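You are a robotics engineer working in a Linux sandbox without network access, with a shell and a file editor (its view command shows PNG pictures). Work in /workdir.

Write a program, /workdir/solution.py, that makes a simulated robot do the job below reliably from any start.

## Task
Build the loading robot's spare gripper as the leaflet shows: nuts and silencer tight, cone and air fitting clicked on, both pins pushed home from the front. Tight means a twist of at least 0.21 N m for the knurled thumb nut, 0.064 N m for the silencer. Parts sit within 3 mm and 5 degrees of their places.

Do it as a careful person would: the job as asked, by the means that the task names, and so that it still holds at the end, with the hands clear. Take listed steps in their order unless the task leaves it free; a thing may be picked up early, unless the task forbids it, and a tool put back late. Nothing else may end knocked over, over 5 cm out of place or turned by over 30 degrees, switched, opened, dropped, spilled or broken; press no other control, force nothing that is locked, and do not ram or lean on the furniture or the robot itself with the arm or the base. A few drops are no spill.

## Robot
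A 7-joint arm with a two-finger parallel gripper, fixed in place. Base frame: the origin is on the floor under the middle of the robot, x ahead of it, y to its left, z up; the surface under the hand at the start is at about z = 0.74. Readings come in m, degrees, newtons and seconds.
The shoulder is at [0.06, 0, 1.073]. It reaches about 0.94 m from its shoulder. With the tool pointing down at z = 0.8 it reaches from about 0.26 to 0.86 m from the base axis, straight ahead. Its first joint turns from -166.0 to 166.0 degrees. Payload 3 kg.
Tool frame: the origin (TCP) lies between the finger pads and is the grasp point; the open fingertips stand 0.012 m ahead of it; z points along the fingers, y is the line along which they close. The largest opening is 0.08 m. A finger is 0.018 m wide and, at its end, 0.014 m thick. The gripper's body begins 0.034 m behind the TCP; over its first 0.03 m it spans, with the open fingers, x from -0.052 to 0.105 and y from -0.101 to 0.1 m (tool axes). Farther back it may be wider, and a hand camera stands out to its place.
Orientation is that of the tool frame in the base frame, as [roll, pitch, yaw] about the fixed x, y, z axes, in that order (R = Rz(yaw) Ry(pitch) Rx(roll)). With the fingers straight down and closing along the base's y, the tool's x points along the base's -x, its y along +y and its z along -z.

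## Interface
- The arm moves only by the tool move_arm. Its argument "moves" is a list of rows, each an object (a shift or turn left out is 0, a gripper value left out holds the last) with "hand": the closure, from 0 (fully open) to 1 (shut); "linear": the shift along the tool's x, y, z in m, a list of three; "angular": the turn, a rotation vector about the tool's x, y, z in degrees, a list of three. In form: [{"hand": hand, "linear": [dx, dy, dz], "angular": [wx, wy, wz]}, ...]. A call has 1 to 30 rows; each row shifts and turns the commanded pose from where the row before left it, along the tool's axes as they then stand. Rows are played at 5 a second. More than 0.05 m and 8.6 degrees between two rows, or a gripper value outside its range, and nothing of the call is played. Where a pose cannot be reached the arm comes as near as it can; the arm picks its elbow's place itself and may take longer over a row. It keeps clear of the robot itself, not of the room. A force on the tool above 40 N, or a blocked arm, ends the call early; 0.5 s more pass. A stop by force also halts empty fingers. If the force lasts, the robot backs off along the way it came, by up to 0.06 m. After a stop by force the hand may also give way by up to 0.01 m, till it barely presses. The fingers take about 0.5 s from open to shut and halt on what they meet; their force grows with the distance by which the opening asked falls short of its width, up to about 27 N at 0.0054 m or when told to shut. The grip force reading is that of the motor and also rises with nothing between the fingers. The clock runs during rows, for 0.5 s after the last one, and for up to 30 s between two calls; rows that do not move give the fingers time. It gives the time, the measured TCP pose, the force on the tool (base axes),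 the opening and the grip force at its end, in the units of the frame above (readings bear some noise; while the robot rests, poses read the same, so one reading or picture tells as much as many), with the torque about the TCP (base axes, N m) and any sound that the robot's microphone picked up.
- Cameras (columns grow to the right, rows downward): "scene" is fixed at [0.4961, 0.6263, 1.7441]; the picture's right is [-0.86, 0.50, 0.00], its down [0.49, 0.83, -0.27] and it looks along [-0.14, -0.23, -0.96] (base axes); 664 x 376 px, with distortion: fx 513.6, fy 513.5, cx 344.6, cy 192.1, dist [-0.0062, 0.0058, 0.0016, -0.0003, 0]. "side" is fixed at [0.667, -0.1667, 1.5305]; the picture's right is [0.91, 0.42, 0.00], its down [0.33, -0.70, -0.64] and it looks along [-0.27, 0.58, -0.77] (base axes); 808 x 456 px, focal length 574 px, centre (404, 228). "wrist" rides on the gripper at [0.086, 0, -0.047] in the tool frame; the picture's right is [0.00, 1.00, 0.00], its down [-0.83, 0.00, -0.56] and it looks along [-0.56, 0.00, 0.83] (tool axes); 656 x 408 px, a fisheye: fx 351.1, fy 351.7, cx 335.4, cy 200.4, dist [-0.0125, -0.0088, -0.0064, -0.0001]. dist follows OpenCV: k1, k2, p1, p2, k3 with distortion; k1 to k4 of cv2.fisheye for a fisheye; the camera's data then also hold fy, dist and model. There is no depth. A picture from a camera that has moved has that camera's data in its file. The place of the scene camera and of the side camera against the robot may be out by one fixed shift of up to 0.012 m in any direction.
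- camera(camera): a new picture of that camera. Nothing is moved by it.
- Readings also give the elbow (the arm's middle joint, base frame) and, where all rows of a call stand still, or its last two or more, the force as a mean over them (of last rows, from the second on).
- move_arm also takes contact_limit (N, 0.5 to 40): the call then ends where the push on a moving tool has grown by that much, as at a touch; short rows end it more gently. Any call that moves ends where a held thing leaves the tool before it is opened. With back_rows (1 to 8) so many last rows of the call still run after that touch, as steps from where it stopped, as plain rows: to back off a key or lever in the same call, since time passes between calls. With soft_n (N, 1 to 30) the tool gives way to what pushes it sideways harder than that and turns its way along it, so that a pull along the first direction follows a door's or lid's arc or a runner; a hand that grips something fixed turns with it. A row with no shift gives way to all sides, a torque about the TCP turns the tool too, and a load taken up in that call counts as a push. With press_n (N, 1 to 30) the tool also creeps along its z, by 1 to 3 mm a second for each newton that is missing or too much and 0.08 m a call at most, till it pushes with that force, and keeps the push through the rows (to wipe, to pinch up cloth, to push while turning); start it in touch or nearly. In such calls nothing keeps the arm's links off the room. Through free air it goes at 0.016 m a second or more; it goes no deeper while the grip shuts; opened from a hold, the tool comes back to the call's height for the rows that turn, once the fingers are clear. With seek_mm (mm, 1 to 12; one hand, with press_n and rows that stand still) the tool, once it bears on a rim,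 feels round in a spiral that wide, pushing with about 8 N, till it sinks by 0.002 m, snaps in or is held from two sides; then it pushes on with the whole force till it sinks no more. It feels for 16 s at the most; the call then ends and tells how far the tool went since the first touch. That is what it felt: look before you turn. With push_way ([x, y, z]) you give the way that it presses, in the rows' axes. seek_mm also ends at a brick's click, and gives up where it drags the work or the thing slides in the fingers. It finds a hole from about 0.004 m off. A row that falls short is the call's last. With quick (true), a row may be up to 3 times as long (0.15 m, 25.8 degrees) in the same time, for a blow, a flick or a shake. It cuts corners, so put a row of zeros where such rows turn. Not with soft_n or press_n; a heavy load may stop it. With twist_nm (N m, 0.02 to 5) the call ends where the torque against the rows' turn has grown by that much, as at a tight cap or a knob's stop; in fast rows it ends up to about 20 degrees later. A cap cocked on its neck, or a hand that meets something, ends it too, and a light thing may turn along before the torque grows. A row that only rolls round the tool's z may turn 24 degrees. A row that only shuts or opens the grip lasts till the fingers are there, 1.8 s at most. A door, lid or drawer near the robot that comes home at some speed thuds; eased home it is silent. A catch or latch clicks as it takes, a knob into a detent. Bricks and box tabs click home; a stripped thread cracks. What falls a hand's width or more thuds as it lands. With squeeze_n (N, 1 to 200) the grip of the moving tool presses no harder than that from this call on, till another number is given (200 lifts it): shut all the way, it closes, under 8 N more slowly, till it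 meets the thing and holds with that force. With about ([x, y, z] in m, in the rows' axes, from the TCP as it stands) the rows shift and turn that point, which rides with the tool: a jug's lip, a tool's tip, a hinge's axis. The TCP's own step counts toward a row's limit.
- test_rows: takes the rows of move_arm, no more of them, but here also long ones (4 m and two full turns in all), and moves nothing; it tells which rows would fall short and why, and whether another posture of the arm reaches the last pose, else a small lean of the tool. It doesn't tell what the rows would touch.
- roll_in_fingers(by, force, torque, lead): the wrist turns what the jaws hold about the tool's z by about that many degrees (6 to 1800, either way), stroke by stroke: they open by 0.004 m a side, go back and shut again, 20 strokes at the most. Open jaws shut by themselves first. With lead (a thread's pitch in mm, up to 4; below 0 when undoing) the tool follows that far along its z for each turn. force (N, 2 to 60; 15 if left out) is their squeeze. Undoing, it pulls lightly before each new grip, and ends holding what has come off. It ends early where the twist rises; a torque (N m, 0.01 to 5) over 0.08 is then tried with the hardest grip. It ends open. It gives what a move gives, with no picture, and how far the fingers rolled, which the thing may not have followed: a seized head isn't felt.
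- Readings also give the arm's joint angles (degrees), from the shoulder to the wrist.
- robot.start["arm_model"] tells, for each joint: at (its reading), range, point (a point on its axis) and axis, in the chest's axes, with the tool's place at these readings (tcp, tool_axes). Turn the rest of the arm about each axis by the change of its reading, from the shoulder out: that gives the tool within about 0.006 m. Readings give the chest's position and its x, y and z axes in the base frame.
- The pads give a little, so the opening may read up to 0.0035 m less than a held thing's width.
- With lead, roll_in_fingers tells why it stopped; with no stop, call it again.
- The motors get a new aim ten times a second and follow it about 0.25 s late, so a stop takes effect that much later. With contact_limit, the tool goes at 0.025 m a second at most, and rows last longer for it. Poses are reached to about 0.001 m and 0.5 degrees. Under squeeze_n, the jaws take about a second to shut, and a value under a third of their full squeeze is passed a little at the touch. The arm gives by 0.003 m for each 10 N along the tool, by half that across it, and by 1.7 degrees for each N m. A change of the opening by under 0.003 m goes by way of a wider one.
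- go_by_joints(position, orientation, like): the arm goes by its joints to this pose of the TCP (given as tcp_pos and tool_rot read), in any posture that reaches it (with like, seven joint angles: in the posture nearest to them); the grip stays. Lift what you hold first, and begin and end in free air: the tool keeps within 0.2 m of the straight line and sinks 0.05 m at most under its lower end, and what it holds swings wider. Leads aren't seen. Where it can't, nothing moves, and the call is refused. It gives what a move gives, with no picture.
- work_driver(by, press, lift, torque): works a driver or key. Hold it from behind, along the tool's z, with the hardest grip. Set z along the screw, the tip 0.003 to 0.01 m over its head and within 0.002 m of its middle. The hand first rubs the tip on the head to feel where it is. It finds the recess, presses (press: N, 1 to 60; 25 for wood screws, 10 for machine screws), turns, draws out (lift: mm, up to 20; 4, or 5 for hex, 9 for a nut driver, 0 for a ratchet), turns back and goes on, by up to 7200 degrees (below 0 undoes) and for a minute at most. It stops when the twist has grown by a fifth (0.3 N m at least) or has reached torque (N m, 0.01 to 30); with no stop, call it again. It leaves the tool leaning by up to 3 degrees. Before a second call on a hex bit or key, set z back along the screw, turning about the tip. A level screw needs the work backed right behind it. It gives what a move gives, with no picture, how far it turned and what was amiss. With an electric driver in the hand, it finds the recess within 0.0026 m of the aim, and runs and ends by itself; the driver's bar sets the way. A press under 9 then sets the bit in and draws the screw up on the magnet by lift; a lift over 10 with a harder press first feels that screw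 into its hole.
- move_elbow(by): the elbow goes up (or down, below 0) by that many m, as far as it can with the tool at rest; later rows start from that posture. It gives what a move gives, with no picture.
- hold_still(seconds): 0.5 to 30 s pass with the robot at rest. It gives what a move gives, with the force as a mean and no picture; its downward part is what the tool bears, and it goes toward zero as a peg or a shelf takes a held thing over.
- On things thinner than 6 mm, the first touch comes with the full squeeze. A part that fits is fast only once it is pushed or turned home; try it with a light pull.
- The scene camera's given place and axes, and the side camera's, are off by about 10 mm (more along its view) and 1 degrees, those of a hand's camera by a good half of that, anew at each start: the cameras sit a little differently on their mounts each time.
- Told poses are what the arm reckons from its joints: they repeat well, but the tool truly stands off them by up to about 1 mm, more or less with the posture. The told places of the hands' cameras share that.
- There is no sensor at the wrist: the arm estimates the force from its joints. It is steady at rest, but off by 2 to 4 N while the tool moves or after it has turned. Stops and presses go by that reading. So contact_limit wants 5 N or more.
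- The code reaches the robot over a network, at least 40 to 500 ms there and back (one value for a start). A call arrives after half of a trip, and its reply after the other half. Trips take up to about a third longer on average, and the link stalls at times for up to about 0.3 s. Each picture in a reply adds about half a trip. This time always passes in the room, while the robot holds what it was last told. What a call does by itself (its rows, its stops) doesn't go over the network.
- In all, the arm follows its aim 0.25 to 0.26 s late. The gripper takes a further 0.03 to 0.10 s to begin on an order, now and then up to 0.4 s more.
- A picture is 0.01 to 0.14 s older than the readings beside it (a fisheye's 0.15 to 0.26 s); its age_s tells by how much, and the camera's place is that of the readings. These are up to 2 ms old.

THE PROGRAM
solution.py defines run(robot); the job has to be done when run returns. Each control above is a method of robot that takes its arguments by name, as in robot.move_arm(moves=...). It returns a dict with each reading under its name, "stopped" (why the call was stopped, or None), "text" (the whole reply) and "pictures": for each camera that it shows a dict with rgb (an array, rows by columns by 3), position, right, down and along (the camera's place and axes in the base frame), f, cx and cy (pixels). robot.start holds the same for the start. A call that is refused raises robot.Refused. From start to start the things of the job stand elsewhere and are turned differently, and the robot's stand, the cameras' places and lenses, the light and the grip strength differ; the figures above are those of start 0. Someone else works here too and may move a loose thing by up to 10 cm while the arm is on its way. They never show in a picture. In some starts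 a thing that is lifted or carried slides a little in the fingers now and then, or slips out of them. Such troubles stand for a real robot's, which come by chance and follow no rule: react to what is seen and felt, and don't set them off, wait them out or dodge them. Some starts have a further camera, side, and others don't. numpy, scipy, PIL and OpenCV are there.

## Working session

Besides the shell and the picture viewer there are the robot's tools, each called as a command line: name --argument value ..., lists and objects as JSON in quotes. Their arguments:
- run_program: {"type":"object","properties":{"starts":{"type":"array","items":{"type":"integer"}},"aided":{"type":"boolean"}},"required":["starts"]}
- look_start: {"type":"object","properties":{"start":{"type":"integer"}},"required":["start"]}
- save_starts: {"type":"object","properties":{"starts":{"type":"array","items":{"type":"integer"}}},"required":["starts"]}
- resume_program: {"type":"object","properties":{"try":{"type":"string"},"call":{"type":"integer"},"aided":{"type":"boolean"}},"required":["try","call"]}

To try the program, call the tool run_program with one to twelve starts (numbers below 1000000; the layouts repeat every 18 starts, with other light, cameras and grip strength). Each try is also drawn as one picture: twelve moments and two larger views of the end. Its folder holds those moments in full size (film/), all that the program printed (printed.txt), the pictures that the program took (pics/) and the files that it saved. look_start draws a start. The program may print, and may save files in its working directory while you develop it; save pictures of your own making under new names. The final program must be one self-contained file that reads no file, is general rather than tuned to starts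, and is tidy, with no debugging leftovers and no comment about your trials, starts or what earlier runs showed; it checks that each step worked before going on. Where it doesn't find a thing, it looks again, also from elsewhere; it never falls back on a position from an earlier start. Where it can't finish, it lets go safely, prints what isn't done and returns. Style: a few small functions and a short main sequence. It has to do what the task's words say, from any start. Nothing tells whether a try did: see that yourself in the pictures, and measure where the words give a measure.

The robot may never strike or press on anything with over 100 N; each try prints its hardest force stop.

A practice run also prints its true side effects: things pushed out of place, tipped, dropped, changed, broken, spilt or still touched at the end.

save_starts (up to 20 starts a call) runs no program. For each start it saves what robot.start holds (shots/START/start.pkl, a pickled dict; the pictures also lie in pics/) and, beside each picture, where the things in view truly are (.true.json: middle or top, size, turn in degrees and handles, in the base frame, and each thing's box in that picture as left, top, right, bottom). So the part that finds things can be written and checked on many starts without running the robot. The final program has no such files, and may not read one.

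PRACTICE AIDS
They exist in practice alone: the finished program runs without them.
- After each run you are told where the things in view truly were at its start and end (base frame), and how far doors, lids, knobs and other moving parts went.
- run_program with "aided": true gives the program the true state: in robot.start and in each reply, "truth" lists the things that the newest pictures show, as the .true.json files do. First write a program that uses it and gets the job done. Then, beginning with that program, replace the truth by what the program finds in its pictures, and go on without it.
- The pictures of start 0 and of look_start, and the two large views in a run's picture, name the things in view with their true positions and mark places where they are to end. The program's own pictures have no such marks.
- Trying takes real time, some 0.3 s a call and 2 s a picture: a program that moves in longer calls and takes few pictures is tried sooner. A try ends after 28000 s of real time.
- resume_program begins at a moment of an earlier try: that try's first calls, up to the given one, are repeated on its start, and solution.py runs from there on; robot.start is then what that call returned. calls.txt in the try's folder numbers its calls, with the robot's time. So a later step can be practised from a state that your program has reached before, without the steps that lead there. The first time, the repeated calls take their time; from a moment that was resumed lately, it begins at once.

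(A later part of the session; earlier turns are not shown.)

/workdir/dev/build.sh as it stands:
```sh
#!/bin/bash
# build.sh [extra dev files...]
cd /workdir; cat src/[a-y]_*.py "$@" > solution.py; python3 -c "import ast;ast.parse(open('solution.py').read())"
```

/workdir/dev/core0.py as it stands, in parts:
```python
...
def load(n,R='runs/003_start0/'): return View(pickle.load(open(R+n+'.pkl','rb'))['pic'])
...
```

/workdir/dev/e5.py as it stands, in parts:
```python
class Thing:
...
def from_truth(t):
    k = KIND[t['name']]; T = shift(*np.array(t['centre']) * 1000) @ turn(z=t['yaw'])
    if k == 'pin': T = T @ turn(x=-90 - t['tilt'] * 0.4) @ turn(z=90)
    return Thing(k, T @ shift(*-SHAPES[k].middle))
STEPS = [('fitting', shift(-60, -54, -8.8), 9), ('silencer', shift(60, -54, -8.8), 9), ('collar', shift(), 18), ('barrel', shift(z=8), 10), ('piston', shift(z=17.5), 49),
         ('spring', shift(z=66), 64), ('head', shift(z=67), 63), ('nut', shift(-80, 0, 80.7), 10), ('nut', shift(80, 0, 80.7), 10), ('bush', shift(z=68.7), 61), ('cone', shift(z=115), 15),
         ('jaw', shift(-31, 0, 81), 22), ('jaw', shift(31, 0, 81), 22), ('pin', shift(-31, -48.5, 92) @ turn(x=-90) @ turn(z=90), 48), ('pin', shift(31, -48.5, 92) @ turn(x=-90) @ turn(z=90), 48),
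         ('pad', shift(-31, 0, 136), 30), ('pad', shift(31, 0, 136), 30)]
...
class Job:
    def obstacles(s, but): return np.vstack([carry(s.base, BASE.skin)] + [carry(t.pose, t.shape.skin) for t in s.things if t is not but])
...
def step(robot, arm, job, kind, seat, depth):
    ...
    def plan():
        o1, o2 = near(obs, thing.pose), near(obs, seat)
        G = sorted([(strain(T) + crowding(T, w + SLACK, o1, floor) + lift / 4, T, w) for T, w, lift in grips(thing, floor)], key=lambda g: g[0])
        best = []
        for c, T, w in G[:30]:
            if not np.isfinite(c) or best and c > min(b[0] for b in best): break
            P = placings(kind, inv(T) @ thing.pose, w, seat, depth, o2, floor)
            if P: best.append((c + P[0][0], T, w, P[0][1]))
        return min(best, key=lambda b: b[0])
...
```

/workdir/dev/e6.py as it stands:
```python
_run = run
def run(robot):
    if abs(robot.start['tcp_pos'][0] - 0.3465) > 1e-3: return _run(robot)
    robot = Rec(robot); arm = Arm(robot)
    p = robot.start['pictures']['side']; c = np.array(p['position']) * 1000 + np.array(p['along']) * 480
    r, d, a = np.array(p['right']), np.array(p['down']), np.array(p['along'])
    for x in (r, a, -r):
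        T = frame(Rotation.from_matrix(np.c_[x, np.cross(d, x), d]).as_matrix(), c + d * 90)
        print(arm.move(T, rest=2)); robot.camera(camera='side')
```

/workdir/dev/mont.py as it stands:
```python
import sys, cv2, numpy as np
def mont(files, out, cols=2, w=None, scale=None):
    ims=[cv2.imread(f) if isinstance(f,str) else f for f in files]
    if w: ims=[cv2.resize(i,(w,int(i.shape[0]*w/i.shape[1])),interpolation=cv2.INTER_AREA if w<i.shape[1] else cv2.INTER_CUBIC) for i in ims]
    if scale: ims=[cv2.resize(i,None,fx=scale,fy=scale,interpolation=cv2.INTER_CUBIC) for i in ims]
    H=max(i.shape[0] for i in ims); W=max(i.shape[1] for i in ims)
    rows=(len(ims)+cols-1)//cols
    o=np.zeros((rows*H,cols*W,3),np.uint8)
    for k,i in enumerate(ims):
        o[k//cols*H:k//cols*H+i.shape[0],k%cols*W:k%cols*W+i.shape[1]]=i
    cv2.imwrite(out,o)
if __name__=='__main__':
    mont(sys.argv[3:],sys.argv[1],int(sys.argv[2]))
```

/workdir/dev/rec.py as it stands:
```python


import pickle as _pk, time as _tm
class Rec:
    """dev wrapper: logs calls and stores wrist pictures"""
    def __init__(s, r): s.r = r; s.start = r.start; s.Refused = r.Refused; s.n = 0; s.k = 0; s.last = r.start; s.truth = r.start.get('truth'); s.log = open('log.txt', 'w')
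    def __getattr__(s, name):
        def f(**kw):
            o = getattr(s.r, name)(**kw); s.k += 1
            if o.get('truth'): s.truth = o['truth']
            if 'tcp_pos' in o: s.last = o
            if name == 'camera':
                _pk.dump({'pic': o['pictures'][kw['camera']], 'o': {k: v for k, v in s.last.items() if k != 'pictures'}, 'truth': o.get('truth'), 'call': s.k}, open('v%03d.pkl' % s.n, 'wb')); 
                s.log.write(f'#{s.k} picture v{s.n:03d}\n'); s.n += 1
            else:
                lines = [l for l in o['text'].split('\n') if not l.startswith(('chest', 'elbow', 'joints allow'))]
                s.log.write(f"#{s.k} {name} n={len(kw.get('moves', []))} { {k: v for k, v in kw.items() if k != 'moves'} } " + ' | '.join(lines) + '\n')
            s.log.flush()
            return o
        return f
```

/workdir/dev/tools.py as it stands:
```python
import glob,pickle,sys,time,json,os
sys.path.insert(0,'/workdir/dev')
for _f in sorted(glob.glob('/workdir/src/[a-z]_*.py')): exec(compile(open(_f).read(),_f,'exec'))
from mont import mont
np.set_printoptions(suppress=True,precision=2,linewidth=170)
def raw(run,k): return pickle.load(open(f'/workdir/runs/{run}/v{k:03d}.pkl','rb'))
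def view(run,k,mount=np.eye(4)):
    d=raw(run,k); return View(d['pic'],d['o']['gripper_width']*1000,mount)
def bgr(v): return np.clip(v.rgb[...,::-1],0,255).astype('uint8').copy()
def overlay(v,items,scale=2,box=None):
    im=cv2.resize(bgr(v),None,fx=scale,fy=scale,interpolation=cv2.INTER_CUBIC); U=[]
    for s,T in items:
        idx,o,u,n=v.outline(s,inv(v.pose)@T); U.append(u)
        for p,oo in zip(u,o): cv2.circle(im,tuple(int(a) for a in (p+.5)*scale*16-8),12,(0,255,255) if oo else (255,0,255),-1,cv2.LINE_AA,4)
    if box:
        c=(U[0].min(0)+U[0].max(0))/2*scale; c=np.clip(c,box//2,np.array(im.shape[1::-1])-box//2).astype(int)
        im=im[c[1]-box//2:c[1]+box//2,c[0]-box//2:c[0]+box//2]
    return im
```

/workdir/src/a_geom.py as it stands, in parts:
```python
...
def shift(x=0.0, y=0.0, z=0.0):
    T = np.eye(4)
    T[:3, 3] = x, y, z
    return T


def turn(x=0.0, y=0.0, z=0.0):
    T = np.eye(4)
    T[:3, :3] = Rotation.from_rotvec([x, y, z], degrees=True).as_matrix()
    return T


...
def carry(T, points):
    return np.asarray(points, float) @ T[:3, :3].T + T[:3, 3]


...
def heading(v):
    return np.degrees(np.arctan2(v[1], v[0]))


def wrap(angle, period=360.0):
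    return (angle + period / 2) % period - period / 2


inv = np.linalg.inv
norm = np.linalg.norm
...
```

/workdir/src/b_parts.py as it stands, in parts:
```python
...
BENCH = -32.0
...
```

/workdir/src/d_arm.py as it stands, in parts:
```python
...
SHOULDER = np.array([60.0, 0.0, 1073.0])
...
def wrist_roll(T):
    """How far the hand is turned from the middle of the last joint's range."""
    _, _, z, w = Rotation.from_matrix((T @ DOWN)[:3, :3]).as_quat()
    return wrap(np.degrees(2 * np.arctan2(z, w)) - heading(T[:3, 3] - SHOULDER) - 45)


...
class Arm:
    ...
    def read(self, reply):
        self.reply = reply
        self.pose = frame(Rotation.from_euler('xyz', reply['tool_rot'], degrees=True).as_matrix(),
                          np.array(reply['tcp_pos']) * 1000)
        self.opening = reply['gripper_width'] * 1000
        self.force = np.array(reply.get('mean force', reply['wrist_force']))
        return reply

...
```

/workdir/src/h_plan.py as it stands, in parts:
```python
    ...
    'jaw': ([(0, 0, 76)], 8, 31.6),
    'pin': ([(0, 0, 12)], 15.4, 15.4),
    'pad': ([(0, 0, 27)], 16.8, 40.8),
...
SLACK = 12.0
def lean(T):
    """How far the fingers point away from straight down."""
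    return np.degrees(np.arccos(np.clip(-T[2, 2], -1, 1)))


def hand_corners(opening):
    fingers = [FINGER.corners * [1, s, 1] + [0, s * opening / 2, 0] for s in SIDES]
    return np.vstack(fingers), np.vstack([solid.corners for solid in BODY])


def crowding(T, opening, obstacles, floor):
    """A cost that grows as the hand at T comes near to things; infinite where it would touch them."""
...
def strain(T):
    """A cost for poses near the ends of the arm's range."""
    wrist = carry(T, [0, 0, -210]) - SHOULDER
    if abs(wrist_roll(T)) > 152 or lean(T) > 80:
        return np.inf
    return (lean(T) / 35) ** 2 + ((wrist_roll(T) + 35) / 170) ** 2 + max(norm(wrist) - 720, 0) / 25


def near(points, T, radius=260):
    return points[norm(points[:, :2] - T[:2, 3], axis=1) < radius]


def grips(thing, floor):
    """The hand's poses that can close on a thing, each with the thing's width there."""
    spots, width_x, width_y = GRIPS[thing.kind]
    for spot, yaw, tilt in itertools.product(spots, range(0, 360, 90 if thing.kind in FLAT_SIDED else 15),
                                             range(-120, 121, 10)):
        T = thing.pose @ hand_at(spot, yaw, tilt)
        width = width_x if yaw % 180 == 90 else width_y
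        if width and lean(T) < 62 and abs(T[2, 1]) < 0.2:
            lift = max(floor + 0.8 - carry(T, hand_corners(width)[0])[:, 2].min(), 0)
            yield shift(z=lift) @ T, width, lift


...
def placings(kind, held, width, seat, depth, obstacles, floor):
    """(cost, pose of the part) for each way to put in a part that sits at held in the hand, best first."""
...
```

View /workdir/start0/pics/000_scene.png

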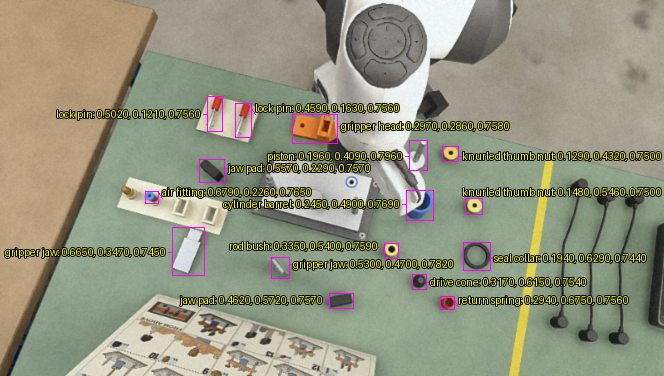

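View /workdir/start0/pics/000_side.png

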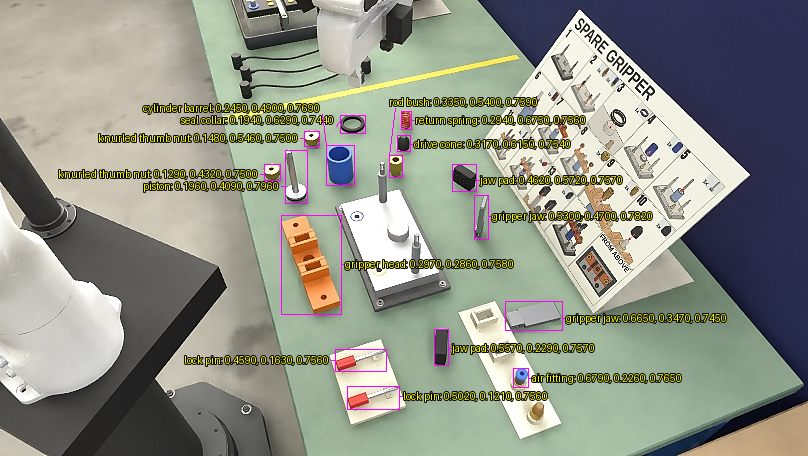

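```bash
cd /workdir; nproc; free -g; ls runs; ls shots/1 shots/1/pics; python3 - <<'E'
import json,glob
for f in sorted(glob.glob('shots/1/pics/*scene*.true.json')):
    d=json.load(open(f))
    L=d if isinstance(d,list) else d.get('things',d)
    for t in L: print(t)
E
```

```text
2
               total        used        free      shared  buff/cache   available
Mem:               3           0           3           0           0           3
Swap:              0           0           0
002_start0
003_start0
004_start0
005_start0
005_start12
005_start14
005_start3
005_start6
005_start7
shots/1:
pics
start.pkl

shots/1/pics:
000_scene.json
000_scene.png
000_scene.true.json
000_side.json
000_side.png
000_side.true.json
000_wrist.json
000_wrist.png
000_wrist.true.json
{'name': 'seal collar', 'centre': [0.714, 0.063, 0.744], 'size': [0.051, 0.051, 0.008], 'yaw': 9.0, 'tilt': 0, 'foot_top_z': [0.74, 0.748], 'box': [282, 298, 299, 315]}
{'name': 'cylinder barrel', 'centre': [0.612, -0.156, 0.769], 'size': [0.047, 0.047, 0.058], 'yaw': -158.0, 'tilt': 0, 'foot_top_z': [0.74, 0.798], 'box': [265, 220, 283, 236]}
{'name': 'piston', 'centre': [0.775, -0.081, 0.796], 'size': [0.037, 0.037, 0.112], 'yaw': -87.0, 'tilt': 0, 'foot_top_z': [0.74, 0.852], 'box': [234, 275, 253, 287]}
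{'name': 'return spring', 'centre': [0.369, -0.255, 0.756], 'size': [0.021, 0.02, 0.032], 'yaw': 178.0, 'tilt': 0, 'foot_top_z': [0.74, 0.772], 'box': [315, 155, 321, 163]}
{'name': 'gripper head', 'centre': [0.384, -0.151, 0.758], 'size': [0.192, 0.044, 0.036], 'yaw': -129.0, 'tilt': 0, 'foot_top_z': [0.74, 0.776], 'box': [326, 158, 341, 216]}
{'name': 'rod bush', 'centre': [0.662, -0.202, 0.759], 'size': [0.025, 0.025, 0.038], 'yaw': -90.0, 'tilt': 0, 'foot_top_z': [0.74, 0.778], 'box': [248, 222, 258, 230]}
{'name': 'gripper jaw', 'centre': [0.488, -0.512, 0.782], 'size': [0.012, 0.032, 0.085], 'yaw': -12.0, 'tilt': 0, 'foot_top_z': [0.74, 0.825], 'box': [234, 109, 247, 127]}
{'name': 'lock pin', 'centre': [0.269, -0.353, 0.756], 'size': [0.016, 0.074, 0.016], 'yaw': -135.0, 'tilt': 5, 'foot_top_z': [0.747, 0.765], 'box': [313, 117, 335, 123]}
{'name': 'jaw pad', 'centre': [0.518, -0.462, 0.757], 'size': [0.017, 0.041, 0.034], 'yaw': 150.0, 'tilt': 0, 'foot_top_z': [0.74, 0.774], 'box': [240, 130, 249, 146]}
{'name': 'gripper jaw', 'centre': [0.149, -0.387, 0.782], 'size': [0.012, 0.032, 0.085], 'yaw': -80.0, 'tilt': 0, 'foot_top_z': [0.74, 0.825], 'box': [342, 78, 350, 97]}
{'name': 'lock pin', 'centre': [0.227, -0.395, 0.756], 'size': [0.016, 0.074, 0.016], 'yaw': -135.0, 'tilt': 5, 'foot_top_z': [0.747, 0.765], 'box': [316, 101, 337, 107]}
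{'name': 'jaw pad', 'centre': [0.426, -0.62, 0.757], 'size': [0.017, 0.041, 0.034], 'yaw': 175.0, 'tilt': 0, 'foot_top_z': [0.74, 0.774], 'box': [234, 79, 247, 96]}
{'name': 'drive cone', 'centre': [0.722, -0.148, 0.754], 'size': [0.025, 0.025, 0.028], 'yaw': -144.0, 'tilt': 0, 'foot_top_z': [0.74, 0.768], 'box': [244, 248, 253, 256]}
{'name': 'knurled thumb nut', 'centre': [0.546, -0.08, 0.75], 'size': [0.029, 0.029, 0.021], 'yaw': -112.0, 'tilt': 0, 'foot_top_z': [0.74, 0.761], 'box': [301, 230, 311, 240]}
{'name': 'knurled thumb nut', 'centre': [0.619, -0.033, 0.75], 'size': [0.029, 0.029, 0.021], 'yaw': -127.0, 'tilt': 0, 'foot_top_z': [0.74, 0.761], 'box': [291, 257, 301, 266]}
{'name': 'air fitting', 'centre': [0.332, -0.573, 0.765], 'size': [0.017, 0.017, 0.036], 'yaw': -135.0, 'tilt': 0, 'foot_top_z': [0.747, 0.783], 'box': [267, 76, 273, 85]}
```

```bash
cd /workdir; ls pics | head -50; ls /tmp/*.png 2>/dev/null | head -50; ls runs/002_start0 runs/003_start0 | head -80; cat dev/leaf.py
```

```text
runs/002_start0:
all.pkl
all.png
calls.txt
film
film.png
leaf_0_0.pkl
leaf_0_0.png
leaf_0_1.pkl
leaf_0_1.png
leaf_0_2.pkl
leaf_0_2.png
leaf_0_3.pkl
leaf_0_3.png
leaf_1_0.pkl
leaf_1_0.png
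leaf_1_1.pkl
leaf_1_1.png
leaf_1_2.pkl
leaf_1_2.png
leaf_1_3.pkl
leaf_1_3.png
leaf_2_0.pkl
leaf_2_0.png
leaf_2_1.pkl
leaf_2_1.png
leaf_2_2.pkl
leaf_2_2.png
leaf_2_3.pkl
leaf_2_3.png
pics
printed.txt
solution.py

runs/003_start0:
barrel.pkl
barrel.png
base0.pkl
base0.png
base1.pkl
base1.png
base2.pkl
base2.png
base3.pkl
base3.png
base4.pkl
base4.png
base5.pkl
base5.png
calls.txt
collar.pkl
collar.png
cone.pkl
cone.png
film
film.png
head0.pkl
head0.png
head1.pkl
head1.png
head2.pkl
head2.png
jaw0.pkl
jaw0.png
jaw1.pkl
jaw1.png
jawl0.pkl
jawl0.png
nut.pkl
nut.png
pad0.pkl
pad0.png
pad1.pkl
pad1.png
pad2.pkl
pad2.png
pad3.pkl
pad3.png
pics
pin0.pkl
import pickle, cv2, numpy as np, glob
def proj(p,X):
    d=X-np.array(p['position']); c=np.stack([d@p['right'],d@p['down'],d@p['along']],-1)
    r=np.hypot(c[...,0],c[...,1]); th=np.arctan2(r,c[...,2]); k=p['dist']; t2=th*th
    td=th*(1+t2*(k[0]+t2*(k[1]+t2*(k[2]+t2*k[3]))))/np.maximum(r,1e-9)
    return p['cx']+p['f']*c[...,0]*td, p['cy']+p['fy']*c[...,1]*td
c=np.array([0.65,0.605,0.866]); right=np.array([0.707,-0.707,0]); up=np.array([0.39,0.39,0.835])
for j,v in enumerate((0.07,0,-0.075)):
  out=[]
  for i,u in enumerate((-0.15,-0.05,0.05,0.15)):
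    p=pickle.load(open(f'runs/002_start0/leaf_{j}_{i}.pkl','rb'))['pic']
    U,V=np.meshgrid(np.linspace(-0.085,0.085,850),np.linspace(0.07,-0.05,600))
    X=c+(U+u)[...,None]*right+(V+v)[...,None]*up
    x,y=proj(p,X)
    out.append(cv2.remap(p['rgb'][...,::-1],x.astype('f'),y.astype('f'),cv2.INTER_CUBIC))
  cv2.imwrite(f'dev/leaf{j}.png',np.vstack([np.hstack(out[:2]),np.hstack(out[2:])]))
```

```bash
cd /workdir; ls dev/*.png | head -40
```

```text
dev/leaf0.png
dev/leaf1.png
dev/leaf2.png
dev/m1.png
dev/m2.png
```

View /workdir/dev/leaf1.png

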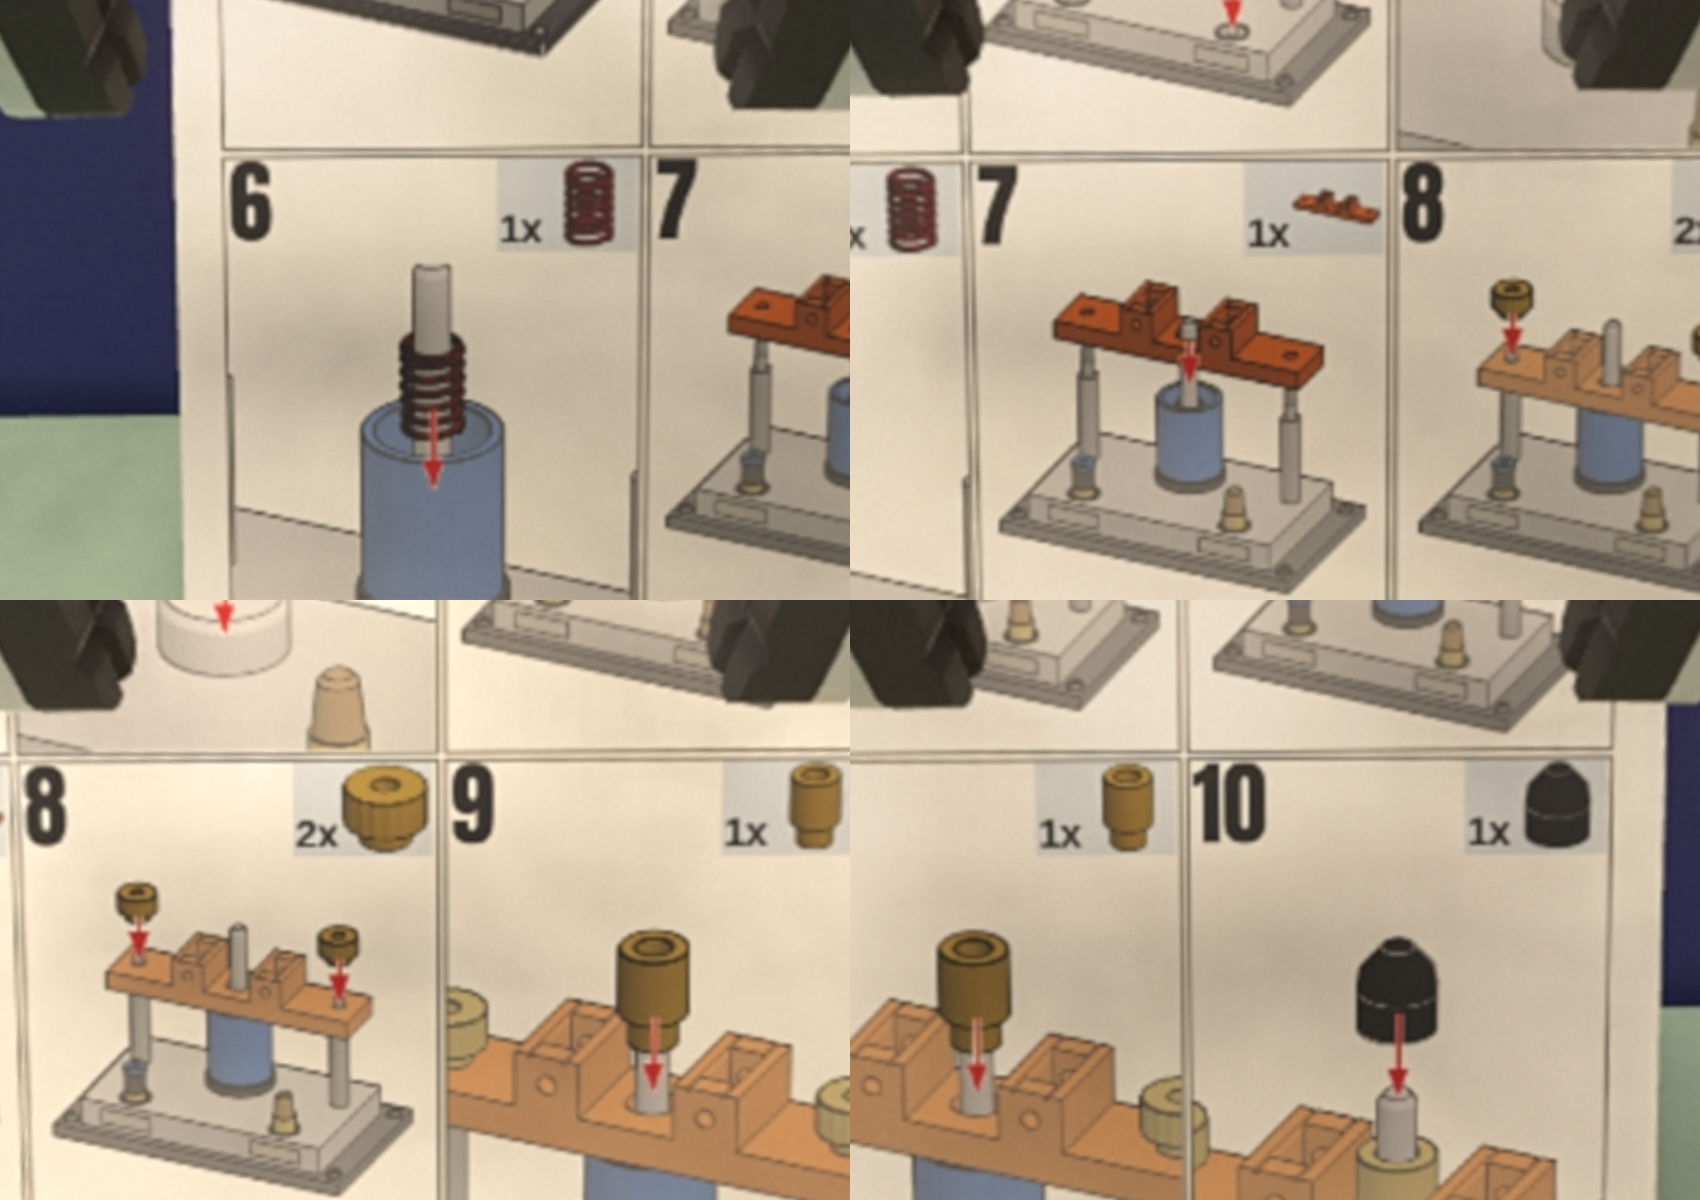

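```bash
cd /workdir; cat > /tmp/t1.py <<'E'
exec(open('dev/tools.py').read())
exec(open('dev/e5.py').read())
base,mount,n=pickle.load(open('runs/005_start0/cal.pkl','rb'))
T0=json.load(open('shots/0/pics/000_scene.true.json'))
T0=T0 if isinstance(T0,list) else T0['things']
job=Job(); job.base=base
job.things = [from_truth(t) for t in T0] + [Thing('silencer', job.base @ shift(350, 75, -25)), Thing('stand', job.base @ shift(265, 75, BENCH)), Thing('rack', job.base @ shift(220, -128, BENCH))]
floor=base[2,3]+BENCH
for t in job.things:
    if t.kind=='pin':
        print(f(inv(base)@t.pose), (inv(base)@t.pose)[:3,2])
        obs=near(job.obstacles(t),t.pose)
        for T,w,lift in grips(t,floor):
            if lean(T)<12: print(lean(T).round(), w, lift, strain(T), crowding(T,w+SLACK,obs,floor), f(inv(base)@T))
E
python3 /tmp/t1.py
```

```text
[ 189.6 -162.3  -14.1  -70.7   70.7   68.3] [ 0.    1.   -0.03]
2.0 15.4 0 0.010192158517303186 inf [ 189.6 -150.3  -14.6  126.3 -126.3    2.2]
8.0 15.4 0 0.05917175035403722 inf [ 189.6 -150.3  -14.6 -123.1  123.1    8.6]
8.0 15.4 0 inf inf [ 189.6 -150.3  -14.6 -123.2 -123.1   -8.7]
2.0 15.4 0 inf inf [ 189.6 -150.3  -14.6  126.3  126.2   -2.2]
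[ 249.7 -161.6  -14.1  -70.7   70.7   68.3] [ 0.    1.   -0.03]
2.0 15.4 0 0.019004366045105518 inf [ 249.7 -149.6  -14.5  126.3 -126.3    2.2]
8.0 15.4 0 0.06798395788183954 inf [ 249.7 -149.6  -14.5 -123.1  123.1    8.6]
8.0 15.4 0 inf inf [ 249.7 -149.6  -14.5 -123.2 -123.1   -8.7]
2.0 15.4 0 inf inf [ 249.7 -149.6  -14.5  126.3  126.2   -2.2]
```

```bash
cd /workdir; ls runs/003_start0/*.png | tail -22; python3 dev/mont.py /tmp/m.png 2 runs/003_start0/pin0.png runs/003_start0/pin1.png 2>&1
```

```text
runs/003_start0/collar.png
runs/003_start0/cone.png
runs/003_start0/film.png
runs/003_start0/head0.png
runs/003_start0/head1.png
runs/003_start0/head2.png
runs/003_start0/jaw0.png
runs/003_start0/jaw1.png
runs/003_start0/jawl0.png
runs/003_start0/nut.png
runs/003_start0/pad0.png
runs/003_start0/pad1.png
runs/003_start0/pad2.png
runs/003_start0/pad3.png
runs/003_start0/pin0.png
runs/003_start0/pin1.png
runs/003_start0/pin2.png
runs/003_start0/piston.png
runs/003_start0/rack0.png
runs/003_start0/rack1.png
runs/003_start0/rack2.png
runs/003_start0/spring.png
```

```bash
cd /workdir; python3 - <<'E'
import cv2,sys
sys.path.insert(0,'dev')
from mont import mont
ims=[cv2.imread(f'runs/003_start0/{n}.png')[60:340,150:520] for n in ('pin0','pin1','pin2','rack0','rack1','rack2')]
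mont(ims,'/tmp/m.png',3,scale=1.5)
E
```

```text
(no output)
```

View /tmp/m.png

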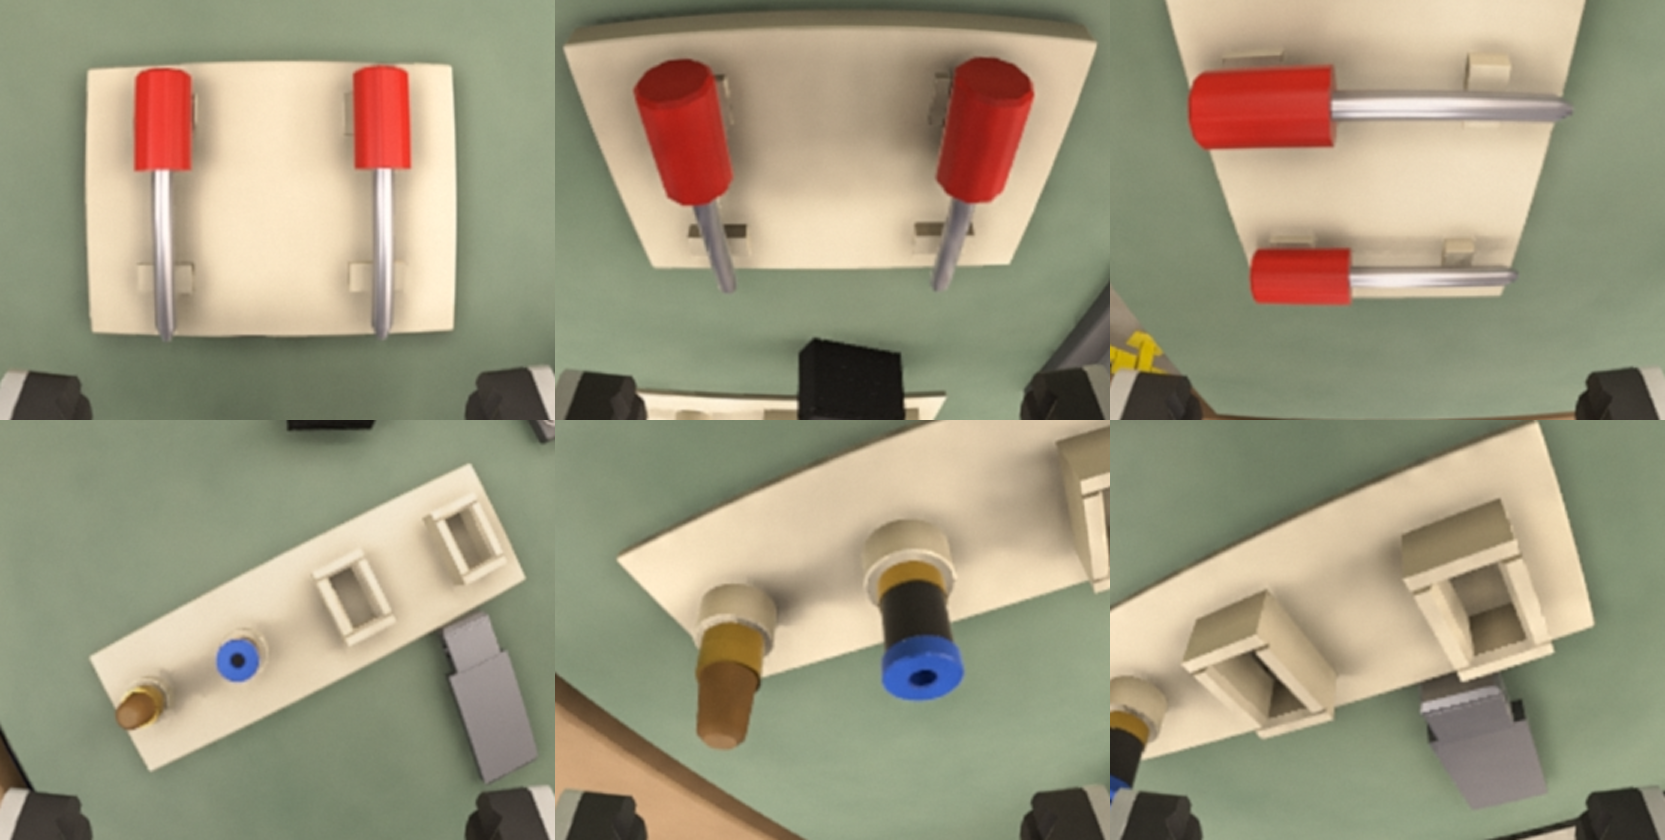

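```bash
cd /workdir; python3 - <<'E'
s=open('src/h_plan.py').read()
s=s.replace("""            lift = max(floor + 0.8 - carry(T, hand_corners(width)[0])[:, 2].min(), 0)
            yield shift(z=lift) @ T, width, lift
""","""            least = max(floor + 0.8 - carry(T, hand_corners(width)[0])[:, 2].min(), 0)
            for lift in np.arange(least, 8.1, 2):
                yield shift(z=lift) @ T, width, lift
""").replace("'pin': ([(0, 0, 12)]","'pin': ([(0, 0, 10)]")
open('src/h_plan.py','w').write(s)
s=open('dev/e5.py').read()
s=s.replace("('spring', shift(z=66), 64)","('spring', shift(z=72), 58)").replace("for c, T, w in G[:30]","for c, T, w in G[:120]")
open('dev/e5.py','w').write(s)
E
cat > /tmp/t2.py <<'E'
exec(open('dev/tools.py').read())
exec(open('dev/e5.py').read())
for st in range(18):
    T0={}
    for fn in glob.glob(f'shots/{st}/pics/*.true.json'):
        L=json.load(open(fn)); L=L if isinstance(L,list) else L['things']
        for t in L: T0[(t['name'],tuple(t['centre']))]=t
    pins=[t for t in T0.values() if t['name']=='lock pin' and abs(t['centre'][2]-.756)<.002 and t['tilt']<=6]
    if len(pins)==2 and abs(wrap(pins[0]['yaw']-pins[1]['yaw']))<3:
        B=shift(*((np.array(pins[0]['centre'])+pins[1]['centre'])*500))@turn(z=pins[0]['yaw'])@shift(-220,125,16)
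        print(st,'r',norm(B[:2,3]-SHOULDER[:2]).round(),'az',heading(B[:3,3]-SHOULDER).round(),'delta',wrap(heading(B[:3,1])-heading(B[:3,3]-SHOULDER)).round(), 'shoulder in base',carry(inv(B),SHOULDER).round())
    else: print(st,[(t['centre'],t['yaw']) for t in pins])
base,mount,n=pickle.load(open('runs/005_start0/cal.pkl','rb'))
T0=json.load(open('shots/0/pics/000_scene.true.json'))
T0=T0 if isinstance(T0,list) else T0['things']
job=Job(); job.base=base
job.things = [from_truth(t) for t in T0] + [Thing('silencer', job.base @ shift(350, 75, -25)), Thing('stand', job.base @ shift(265, 75, BENCH)), Thing('rack', job.base @ shift(220, -128, BENCH))]
floor=base[2,3]+BENCH
for kind,seat,depth in STEPS:
    seat=base@seat; t0=time.time()
    thing = [t for t in job.things if t.kind == kind and not t.built][0]
    obs = job.obstacles(thing)
    o1, o2 = near(obs, thing.pose), near(obs, seat)
    G = sorted([(strain(T) + crowding(T, w + SLACK, o1, floor) + lift / 4, T, w) for T, w, lift in grips(thing, floor)], key=lambda g: g[0])
    best = []
    for c, T, w in G[:120]:
        if not np.isfinite(c) or best and c > min(b[0] for b in best): break
        P = placings(kind, inv(T) @ thing.pose, w, seat, depth, o2, floor)
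        if P: best.append((c + P[0][0], T, w, P[0][1]))
    if best:
        c,T,w,end=min(best,key=lambda b:b[0]); Gp=inv(thing.pose)@T
        print(kind,round(c,2),'lean', lean(T).round(), 'roll', wrist_roll(T).round(), 'w', w, 'place lean', lean(end @ Gp).round(), 'roll', wrist_roll(end @ Gp).round(),round(time.time()-t0,1))
    else: print(kind,'none',G[0][0])
    thing.pose=seat; thing.built=True
    if kind=='spring': thing.pose=base@shift(z=31.5)
E
python3 /tmp/t2.py
```

```text
0 r 523.0 az 48.0 delta -3.0 shoulder in base [  23. -523.  301.]
1 r 530.0 az -35.0 delta -10.0 shoulder in base [  88. -522.  301.]
2 [([0.419, 0.258, 0.756], 90.0), ([0.466, 0.227, 0.756], -45.0)]
3 r 473.0 az 48.0 delta -3.0 shoulder in base [  23. -473.  301.]
4 [([0.49, -0.06, 0.756], -90.0), ([0.492, -0.112, 0.756], -123.0)]
5 r 627.0 az 52.0 delta -7.0 shoulder in base [  73. -622.  301.]
6 r 586.0 az 57.0 delta -12.0 shoulder in base [ 123. -573.  301.]
7 r 550.0 az 63.0 delta -18.0 shoulder in base [ 173. -522.  301.]
8 r 522.0 az 15.0 delta -15.0 shoulder in base [ 131. -505.  301.]
9 r 527.0 az 53.0 delta -8.0 shoulder in base [  73. -522.  301.]
10 r 473.0 az 16.0 delta -16.0 shoulder in base [ 131. -455.  301.]
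11 r 456.0 az 4.0 delta -4.0 shoulder in base [  31. -455.  301.]
12 [([0.374, 0.195, 0.756], 140.0), ([0.431, 0.191, 0.756], -45.0)]
13 r 527.0 az 53.0 delta -8.0 shoulder in base [  73. -522.  301.]
14 [([0.015, -0.466, 0.756], -135.0)]
15 [([0.466, 0.156, 0.756], -45.0)]
16 r 609.0 az -7.0 delta 7.0 shoulder in base [ -70. -605.  301.]
17 r 523.0 az 48.0 delta -3.0 shoulder in base [  23. -523.  301.]
fitting 0.63 lean 10.0 roll -110.0 w 17 place lean 10.0 roll -55.0 2.2
silencer 0.8 lean 0.0 roll -31.0 w 17 place lean 0.0 roll -55.0 4.4
collar 1.16 lean 0.0 roll -54.0 w 50.6 place lean 0.0 roll -92.0 2.7
barrel 0.38 lean 0.0 roll -14.0 w 46.8 place lean 0.0 roll -2.0 2.5
piston 0.08 lean 0.0 roll -39.0 w 11.4 place lean 0.0 roll -32.0 1.4
spring 2.26 lean 0.0 roll -36.0 w 20.4 place lean 0.0 roll -32.0 6.7
head 2.73 lean 0.0 roll 47.0 w 44 place lean 0.0 roll 46.0 0.5
nut 0.44 lean 0.0 roll -42.0 w 28.8 place lean 0.0 roll -131.0 2.6
nut 0.3 lean 0.0 roll -31.0 w 28.8 place lean 0.0 roll 36.0 2.1
bush 2.66 lean 10.0 roll -51.0 w 24.6 place lean 10.0 roll 43.0 5.3
cone 0.35 lean 0.0 roll -72.0 w 25 place lean 0.0 roll -32.0 2.3
jaw 0.9 lean 0.0 roll 9.0 w 8 place lean 0.0 roll -51.0 0.6
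jaw 0.31 lean 0.0 roll -34.0 w 31.6 place lean 0.0 roll 46.0 0.3
pin 4.3 lean 18.0 roll -21.0 w 15.4 place lean 20.0 roll -51.0 0.8
pin 4.3 lean 18.0 roll -14.0 w 15.4 place lean 20.0 roll -44.0 0.8
pad 0.63 lean 0.0 roll -28.0 w 40.8 place lean 0.0 roll 39.0 0.5
pad 0.64 lean 0.0 roll 40.0 w 16.8 place lean 0.0 roll -44.0 0.7
```

```bash
cd /workdir; dev/build.sh dev/rec.py dev/e5.py dev/e6.py
```

```text
(no output)
```

run_program --starts '[0,1,17]' --aided true

```text
start 0: the program ran to its end; ended at 22 s after 7 calls; force stops 0; side effects: none; picture: runs/006_start0/film.png
truly, at the start (base frame, m): seal collar middle [0.194, 0.629, 0.744], turned -111.0 degrees; cylinder barrel middle [0.245, 0.49, 0.769], turned 55.0 degrees; piston middle [0.196, 0.409, 0.796], turned 138.0 degrees; return spring middle [0.294, 0.675, 0.756], turned -70.0 degrees; gripper head middle [0.297, 0.286, 0.758], turned -42.0 degrees; rod bush middle [0.335, 0.54, 0.759], turned -78.0 degrees; gripper jaw middle [0.53, 0.47, 0.782], turned -171.0 degrees; lock pin middle [0.459, 0.163, 0.756], turned -45.0 degrees; jaw pad middle [0.462, 0.572, 0.757], turned -108.0 degrees; gripper jaw middle [0.665, 0.347, 0.745], turned -139.0 degrees; lock pin middle [0.502, 0.121, 0.756], turned -45.0 degrees; jaw pad middle [0.557, 0.229, 0.757], turned -160.0 degrees; drive cone middle [0.317, 0.615, 0.754], turned -50.0 degrees; knurled thumb nut middle [0.129, 0.432, 0.75], turned -36.0 degrees; knurled thumb nut middle [0.148, 0.546, 0.75], turned -10.0 degrees; air fitting middle [0.679, 0.226, 0.765], turned -45.0 degrees
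truly, at the end (base frame, m): seal collar middle [0.194, 0.629, 0.744], turned -111.0 degrees; cylinder barrel middle [0.245, 0.49, 0.769], turned 55.0 degrees; piston middle [0.196, 0.409, 0.796], turned 138.0 degrees; return spring middle [0.294, 0.675, 0.756], turned -70.0 degrees; gripper head middle [0.297, 0.286, 0.758], turned -42.0 degrees; rod bush middle [0.335, 0.54, 0.759], turned -78.0 degrees; gripper jaw middle [0.53, 0.47, 0.782], turned -171.0 degrees; lock pin middle [0.459, 0.163, 0.756], turned -45.0 degrees; jaw pad middle [0.462, 0.572, 0.757], turned -108.0 degrees; gripper jaw middle [0.665, 0.347, 0.745], turned -139.0 degrees; lock pin middle [0.502, 0.121, 0.756], turned -45.0 degrees; jaw pad middle [0.557, 0.229, 0.757], turned -160.0 degrees; drive cone middle [0.317, 0.615, 0.754], turned -50.0 degrees; knurled thumb nut middle [0.129, 0.432, 0.75], turned -36.0 degrees; knurled thumb nut middle [0.148, 0.546, 0.75], turned -10.0 degrees; air fitting middle [0.679, 0.226, 0.765], turned -45.0 degrees
True
True
True

start 1: the program ran to its end; ended at 1051 s after 416 calls; force stops 1, the hardest at 40 N; side effects: none; picture: runs/006_start1/film.png
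truly, at the start (base frame, m): seal collar middle [0.714, 0.063, 0.744], turned 9.0 degrees; cylinder barrel middle [0.612, -0.156, 0.769], turned -158.0 degrees; piston middle [0.775, -0.081, 0.796], turned -87.0 degrees; return spring middle [0.369, -0.255, 0.756], turned 178.0 degrees; gripper head middle [0.384, -0.151, 0.758], turned -129.0 degrees; rod bush middle [0.662, -0.202, 0.759], turned -90.0 degrees; gripper jaw middle [0.488, -0.512, 0.782], turned -12.0 degrees; lock pin middle [0.269, -0.353, 0.756], turned -135.0 degrees; jaw pad middle [0.518, -0.462, 0.757], turned 150.0 degrees; gripper jaw middle [0.149, -0.387, 0.782], turned -80.0 degrees; lock pin middle [0.227, -0.395, 0.756], turned -135.0 degrees; jaw pad middle [0.426, -0.62, 0.757], turned 175.0 degrees; drive cone middle [0.722, -0.148, 0.754], turned -144.0 degrees; knurled thumb nut middle [0.546, -0.08, 0.75], turned -112.0 degrees; knurled thumb nut middle [0.619, -0.033, 0.75], turned -127.0 degrees; air fitting middle [0.332, -0.573, 0.765], turned -135.0 degrees
truly, at the end (base frame, m): seal collar middle [0.713, 0.063, 0.744], turned 9.0 degrees; cylinder barrel middle [0.491, -0.308, 0.801], turned -158.0 degrees; gripper head middle [0.492, -0.307, 0.857], turned -135.0 degrees; rod bush middle [0.661, -0.205, 0.759], turned -90.0 degrees; gripper jaw middle [0.514, -0.285, 0.895], turned 45.0 degrees; lock pin middle [0.502, -0.272, 0.863], turned -138.0 degrees; jaw pad middle [0.514, -0.285, 0.925], turned 44.0 degrees; gripper jaw middle [0.47, -0.329, 0.895], turned 45.0 degrees; lock pin middle [0.45, -0.31, 0.863], turned -135.0 degrees; jaw pad middle [0.47, -0.329, 0.925], turned -135.0 degrees; drive cone middle [0.492, -0.308, 0.9], turned 135.0 degrees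; knurled thumb nut middle [0.551, -0.475, 0.755], turned -24.0 degrees; knurled thumb nut middle [0.435, -0.364, 0.863], turned -131.0 degrees; air fitting middle [0.496, -0.227, 0.781], turned -60.0 degrees; leaflet middle [0.687, -0.559, 0.873], turned -137.0 degrees
0398 F [-1.4, 1.4, 0.0] M [-0.19, -0.16, -0.06] ['hardest press of base, trunk or arm so far: 46 N', 'stops so far: 5, the hardest at 40 N']
  sought [-0.1  2.5  0.7]
   seek #388 t 1016.4 w 0.0398 F [-0.4, -0.1, 0.7] M [-0.1, -0.22, 0.08] ['the tool went since the first touch: [-0.0028, 0.003, 0.0004]', 'hardest press of base, trunk or arm so far: 46 N', 'stops so far: 5, the hardest at 40 N', 'stopped in row 5: it sank and bears again, or is held from two sides; the commanded pose is now the measured one']
   open #389 t 1017.4 w 0.0468 F [-0.3, 1.1, 0.1] M [-0.13, -0.23, 0.14] ['hardest press of base, trunk or arm so far: 46 N', 'stops so far: 5, the hardest at 40 N']
   truth [-32.7  -0.4 152.6] foot/top [135.6 169.6] tilt 0 yaw 179 mine [-30.9  -3.  153.6]
pad #393
  plan 1.01 lean 10.0 roll 9.0 w 40.8 place lean 10.0 roll 39.0
  refine [ 0.91 -0.42  0.05 -0.   -0.   -0.25] 0.92
   truth [266.  175.  -15.4] foot/top [-32.4   1.6] tilt 0 yaw -50 mine [265.6 175.9 -15.3]
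   gripped #402 t 1032.0 w 0.0403 F [-0.7, 0.2, -3.3] M [-0.11, -0.17, 0.15] ['hardest press of base, trunk or arm so far: 46 N', 'stops so far: 5, the hardest at 40 N']
  in hand [ 0.28  0.81 -1.77 -0.33  0.63  0.08] 0.96
   truth [ 31.7   0.4 198.6] foot/top [181.6 215.6] tilt 1 yaw 0 mine [3.150e+01 1.000e-01 1.994e+02]
  over [ 0.1  0.3 32.6]
  left [ 0.4  0.  28. ]
   in #407 t 1039.2 w 0.0403 F [-0.8, -0.7, 2.7] M [0.15, -0.11, 0.3] ['hardest press of base, trunk or arm so far: 46 N', 'stops so far: 5, the hardest at 40 N', "stopped in row 5: the force on the tool changed by as much as was asked; the commanded pose now lies on the row's line, as far along as the tool got"]
  pressed [ 0.2  0.2 27.5]
   press #408 t 1041.8 w 0.0403 F [-3.9, 2.8, 13.9] M [0.25, 0.07, 0.14] ['hardest press of base, trunk or arm so far: 46 N', 'stops so far: 5, the hardest at 40 N']
  sought [-1.  -0.6  3.2]
   seek #409 t 1045.8 w 0.0403 F [-2.1, -0.6, -0.3] M [0.36, -0.02, 0.14] ['the tool went since the first touch: [-0.0008, 0.0025, -0.024]', 'hardest press of base, trunk or arm so far: 46 N', 'stops so far: 5, the hardest at 40 N', 'stopped in row 5: it sank and bears again, or is held from two sides; the commanded pose is now the measured one']
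   open #410 t 1046.8 w 0.0463 F [-1.1, -0.1, 0.1] M [0.08, 0.17, 0.18] ['hardest press of base, trunk or arm so far: 46 N', 'stops so far: 5, the hardest at 40 N']
   truth [ 29.5  -0.3 152.6] foot/top [135.6 169.6] tilt 0 yaw 0 mine [ 29.9  -1.4 156. ]

start 17: the program ran to its end; ended at 1147 s after 403 calls; force stops 3, the hardest at 46 N; side effects: none; picture: runs/006_start17/film.png
truly, at the start (base frame, m): seal collar middle [0.407, 0.582, 0.744], turned -69.0 degrees; cylinder barrel middle [0.242, 0.493, 0.769], turned 110.0 degrees; piston middle [0.205, 0.432, 0.796], turned 121.0 degrees; return spring middle [0.556, 0.222, 0.756], turned 129.0 degrees; gripper head middle [0.319, 0.273, 0.758], turned -43.0 degrees; rod bush middle [0.355, 0.664, 0.759], turned 9.0 degrees; gripper jaw middle [0.562, 0.055, 0.782], turned 120.0 degrees; lock pin middle [0.459, 0.163, 0.756], turned -45.0 degrees; jaw pad middle [0.698, 0.308, 0.757], turned -69.0 degrees; gripper jaw middle [0.445, 0.491, 0.782], turned -12.0 degrees; lock pin middle [0.502, 0.121, 0.756], turned -45.0 degrees; jaw pad middle [0.251, 0.269, 0.757], turned 48.0 degrees; drive cone middle [0.237, 0.64, 0.754], turned 129.0 degrees; knurled thumb nut middle [0.13, 0.421, 0.75], turned -30.0 degrees; knurled thumb nut middle [0.112, 0.557, 0.75], turned -44.0 degrees; air fitting middle [0.679, 0.226, 0.765], turned -45.0 degrees
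truly, at the end (base frame, m): seal collar middle [0.414, 0.385, 0.776], turned -59.0 degrees; cylinder barrel middle [0.414, 0.385, 0.809], turned -16.0 degrees; return spring middle [0.531, 0.308, 0.756], turned 122.0 degrees; gripper head middle [0.414, 0.385, 0.857], turned -46.0 degrees; gripper jaw middle [0.392, 0.407, 0.895], turned 135.0 degrees; lock pin middle [0.381, 0.396, 0.864], turned -46.0 degrees; jaw pad middle [0.392, 0.408, 0.925], turned -45.0 degrees; gripper jaw middle [0.436, 0.363, 0.895], turned -45.0 degrees; lock pin middle [0.427, 0.354, 0.864], turned -47.0 degrees; jaw pad middle [0.436, 0.364, 0.925], turned 135.0 degrees; knurled thumb nut middle [0.47, 0.329, 0.863], turned -32.0 degrees; air fitting middle [0.333, 0.39, 0.781], turned 18.0 degrees; silencer middle [0.418, 0.305, 0.786], turned -68.0 degrees; leaflet middle [0.688, 0.571, 0.873], turned -36.0 degrees
easured one']
   open #354 t 1068.0 w 0.0216 F [-2.0, -1.5, -0.3] M [0.33, -0.11, 0.06] ['stops so far: 3, the hardest at 46 N']
   truth [ 31.6 -12.8  92.3] foot/top [ 81.3 103.3] tilt 15 yaw -2 mine [ 31.6 -13.4  96.4]
pad #358
  plan 0.37 lean 0.0 roll -50.0 w 16.8 place lean 0.0 roll -51.0
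  refine [-0.32 -0.71 -0.    0.    0.    0.2 ] 0.86
   truth [255.6 146.5 -14.7] foot/top [-31.7   2.3] tilt 0 yaw -24 mine [255.9 145.8 -14.7]
   gripped #369 t 1089.8 w 0.0165 F [-0.5, 0.8, -1.3] M [-0.42, -0.07, -0.11] ['stops so far: 3, the hardest at 46 N']
  in hand [ 0.31 -0.05 -0.14  0.01  0.38 -0.07] 1.0
   truth [-31.3   0.5 198.3] foot/top [181.3 215.3] tilt 0 yaw 0 mine [-31.4  -0.7 199.1]
  over [ 0.2  0.6 33.2]
  left [ 0.4 -0.1  0.5]
   in #376 t 1103.4 w 0.0165 F [0.4, 0.8, 1.1] M [0.08, 0.02, -0.17] ['stops so far: 3, the hardest at 46 N', "stopped in row 20: the force on the tool changed by as much as was asked; the commanded pose now lies on the row's line, as far along as the tool got"]
  pressed [0.1 0.7 0.3]
   press #377 t 1106.2 w 0.0163 F [-2.8, -0.7, 16.5] M [-0.28, 0.16, 0.04] ['stops so far: 3, the hardest at 46 N']
   open #378 t 1108.0 w 0.0224 F [1.5, 2.2, 0.8] M [-0.1, 0.07, -0.15] ['stops so far: 3, the hardest at 46 N']
   truth [-31.3   0.5 153.3] foot/top [136.3 170.3] tilt 0 yaw 0 mine [-31.    0.7 153.2]
pad #382
  plan 0.62 lean 0.0 roll -52.0 w 40.8 place lean 0.0 roll 46.0
  refine [-0.33 -0.16 -0.07  0.   -0.   -0.05] 0.84
   truth [ -32.7 -197.3  -14.9] foot/top [-31.7   2.3] tilt 0 yaw 93 mine [ -32.8 -197.6  -15. ]
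   gripped #390 t 1124.8 w 0.0405 F [1.4, 1.6, -2.2] M [-0.01, 0.29, 0.2] ['stops so far: 3, the hardest at 46 N']
  in hand [-0.36  0.16  0.39  0.04 -0.58  0.04] 1.0
   truth [ 30.2  -0.2 198.3] foot/top [181.3 215.3] tilt 0 yaw -180 mine [ 30.8  -0.4 198.3]
  over [-0.3  0.3 33.2]
  left [-0.6  0.2  0.1]
   in #395 t 1136.7 w 0.0405 F [-3.4, -2.5, -0.1] M [0.25, -0.18, 0.18] ['stops so far: 3, the hardest at 46 N', "stopped in row 19: the force on the tool changed by as much as was asked; the commanded pose now lies on the row's line, as far along as the tool got"]
  pressed [-0.5 -0.7 -0.3]
   press #396 t 1139.5 w 0.0405 F [-4.8, -3.5, 15.2] M [0.09, 0.15, -0.09] ['stops so far: 3, the hardest at 46 N']
   open #397 t 1141.3 w 0.0466 F [-3.0, 0.4, -0.3] M [0.07, -0.23, -0.14] ['stops so far: 3, the hardest at 46 N']
   truth [ 30.9   0.6 153.3] foot/top [136.3 170.3] tilt 0 yaw -180 mine [ 31.5   0.6 152.6]
```

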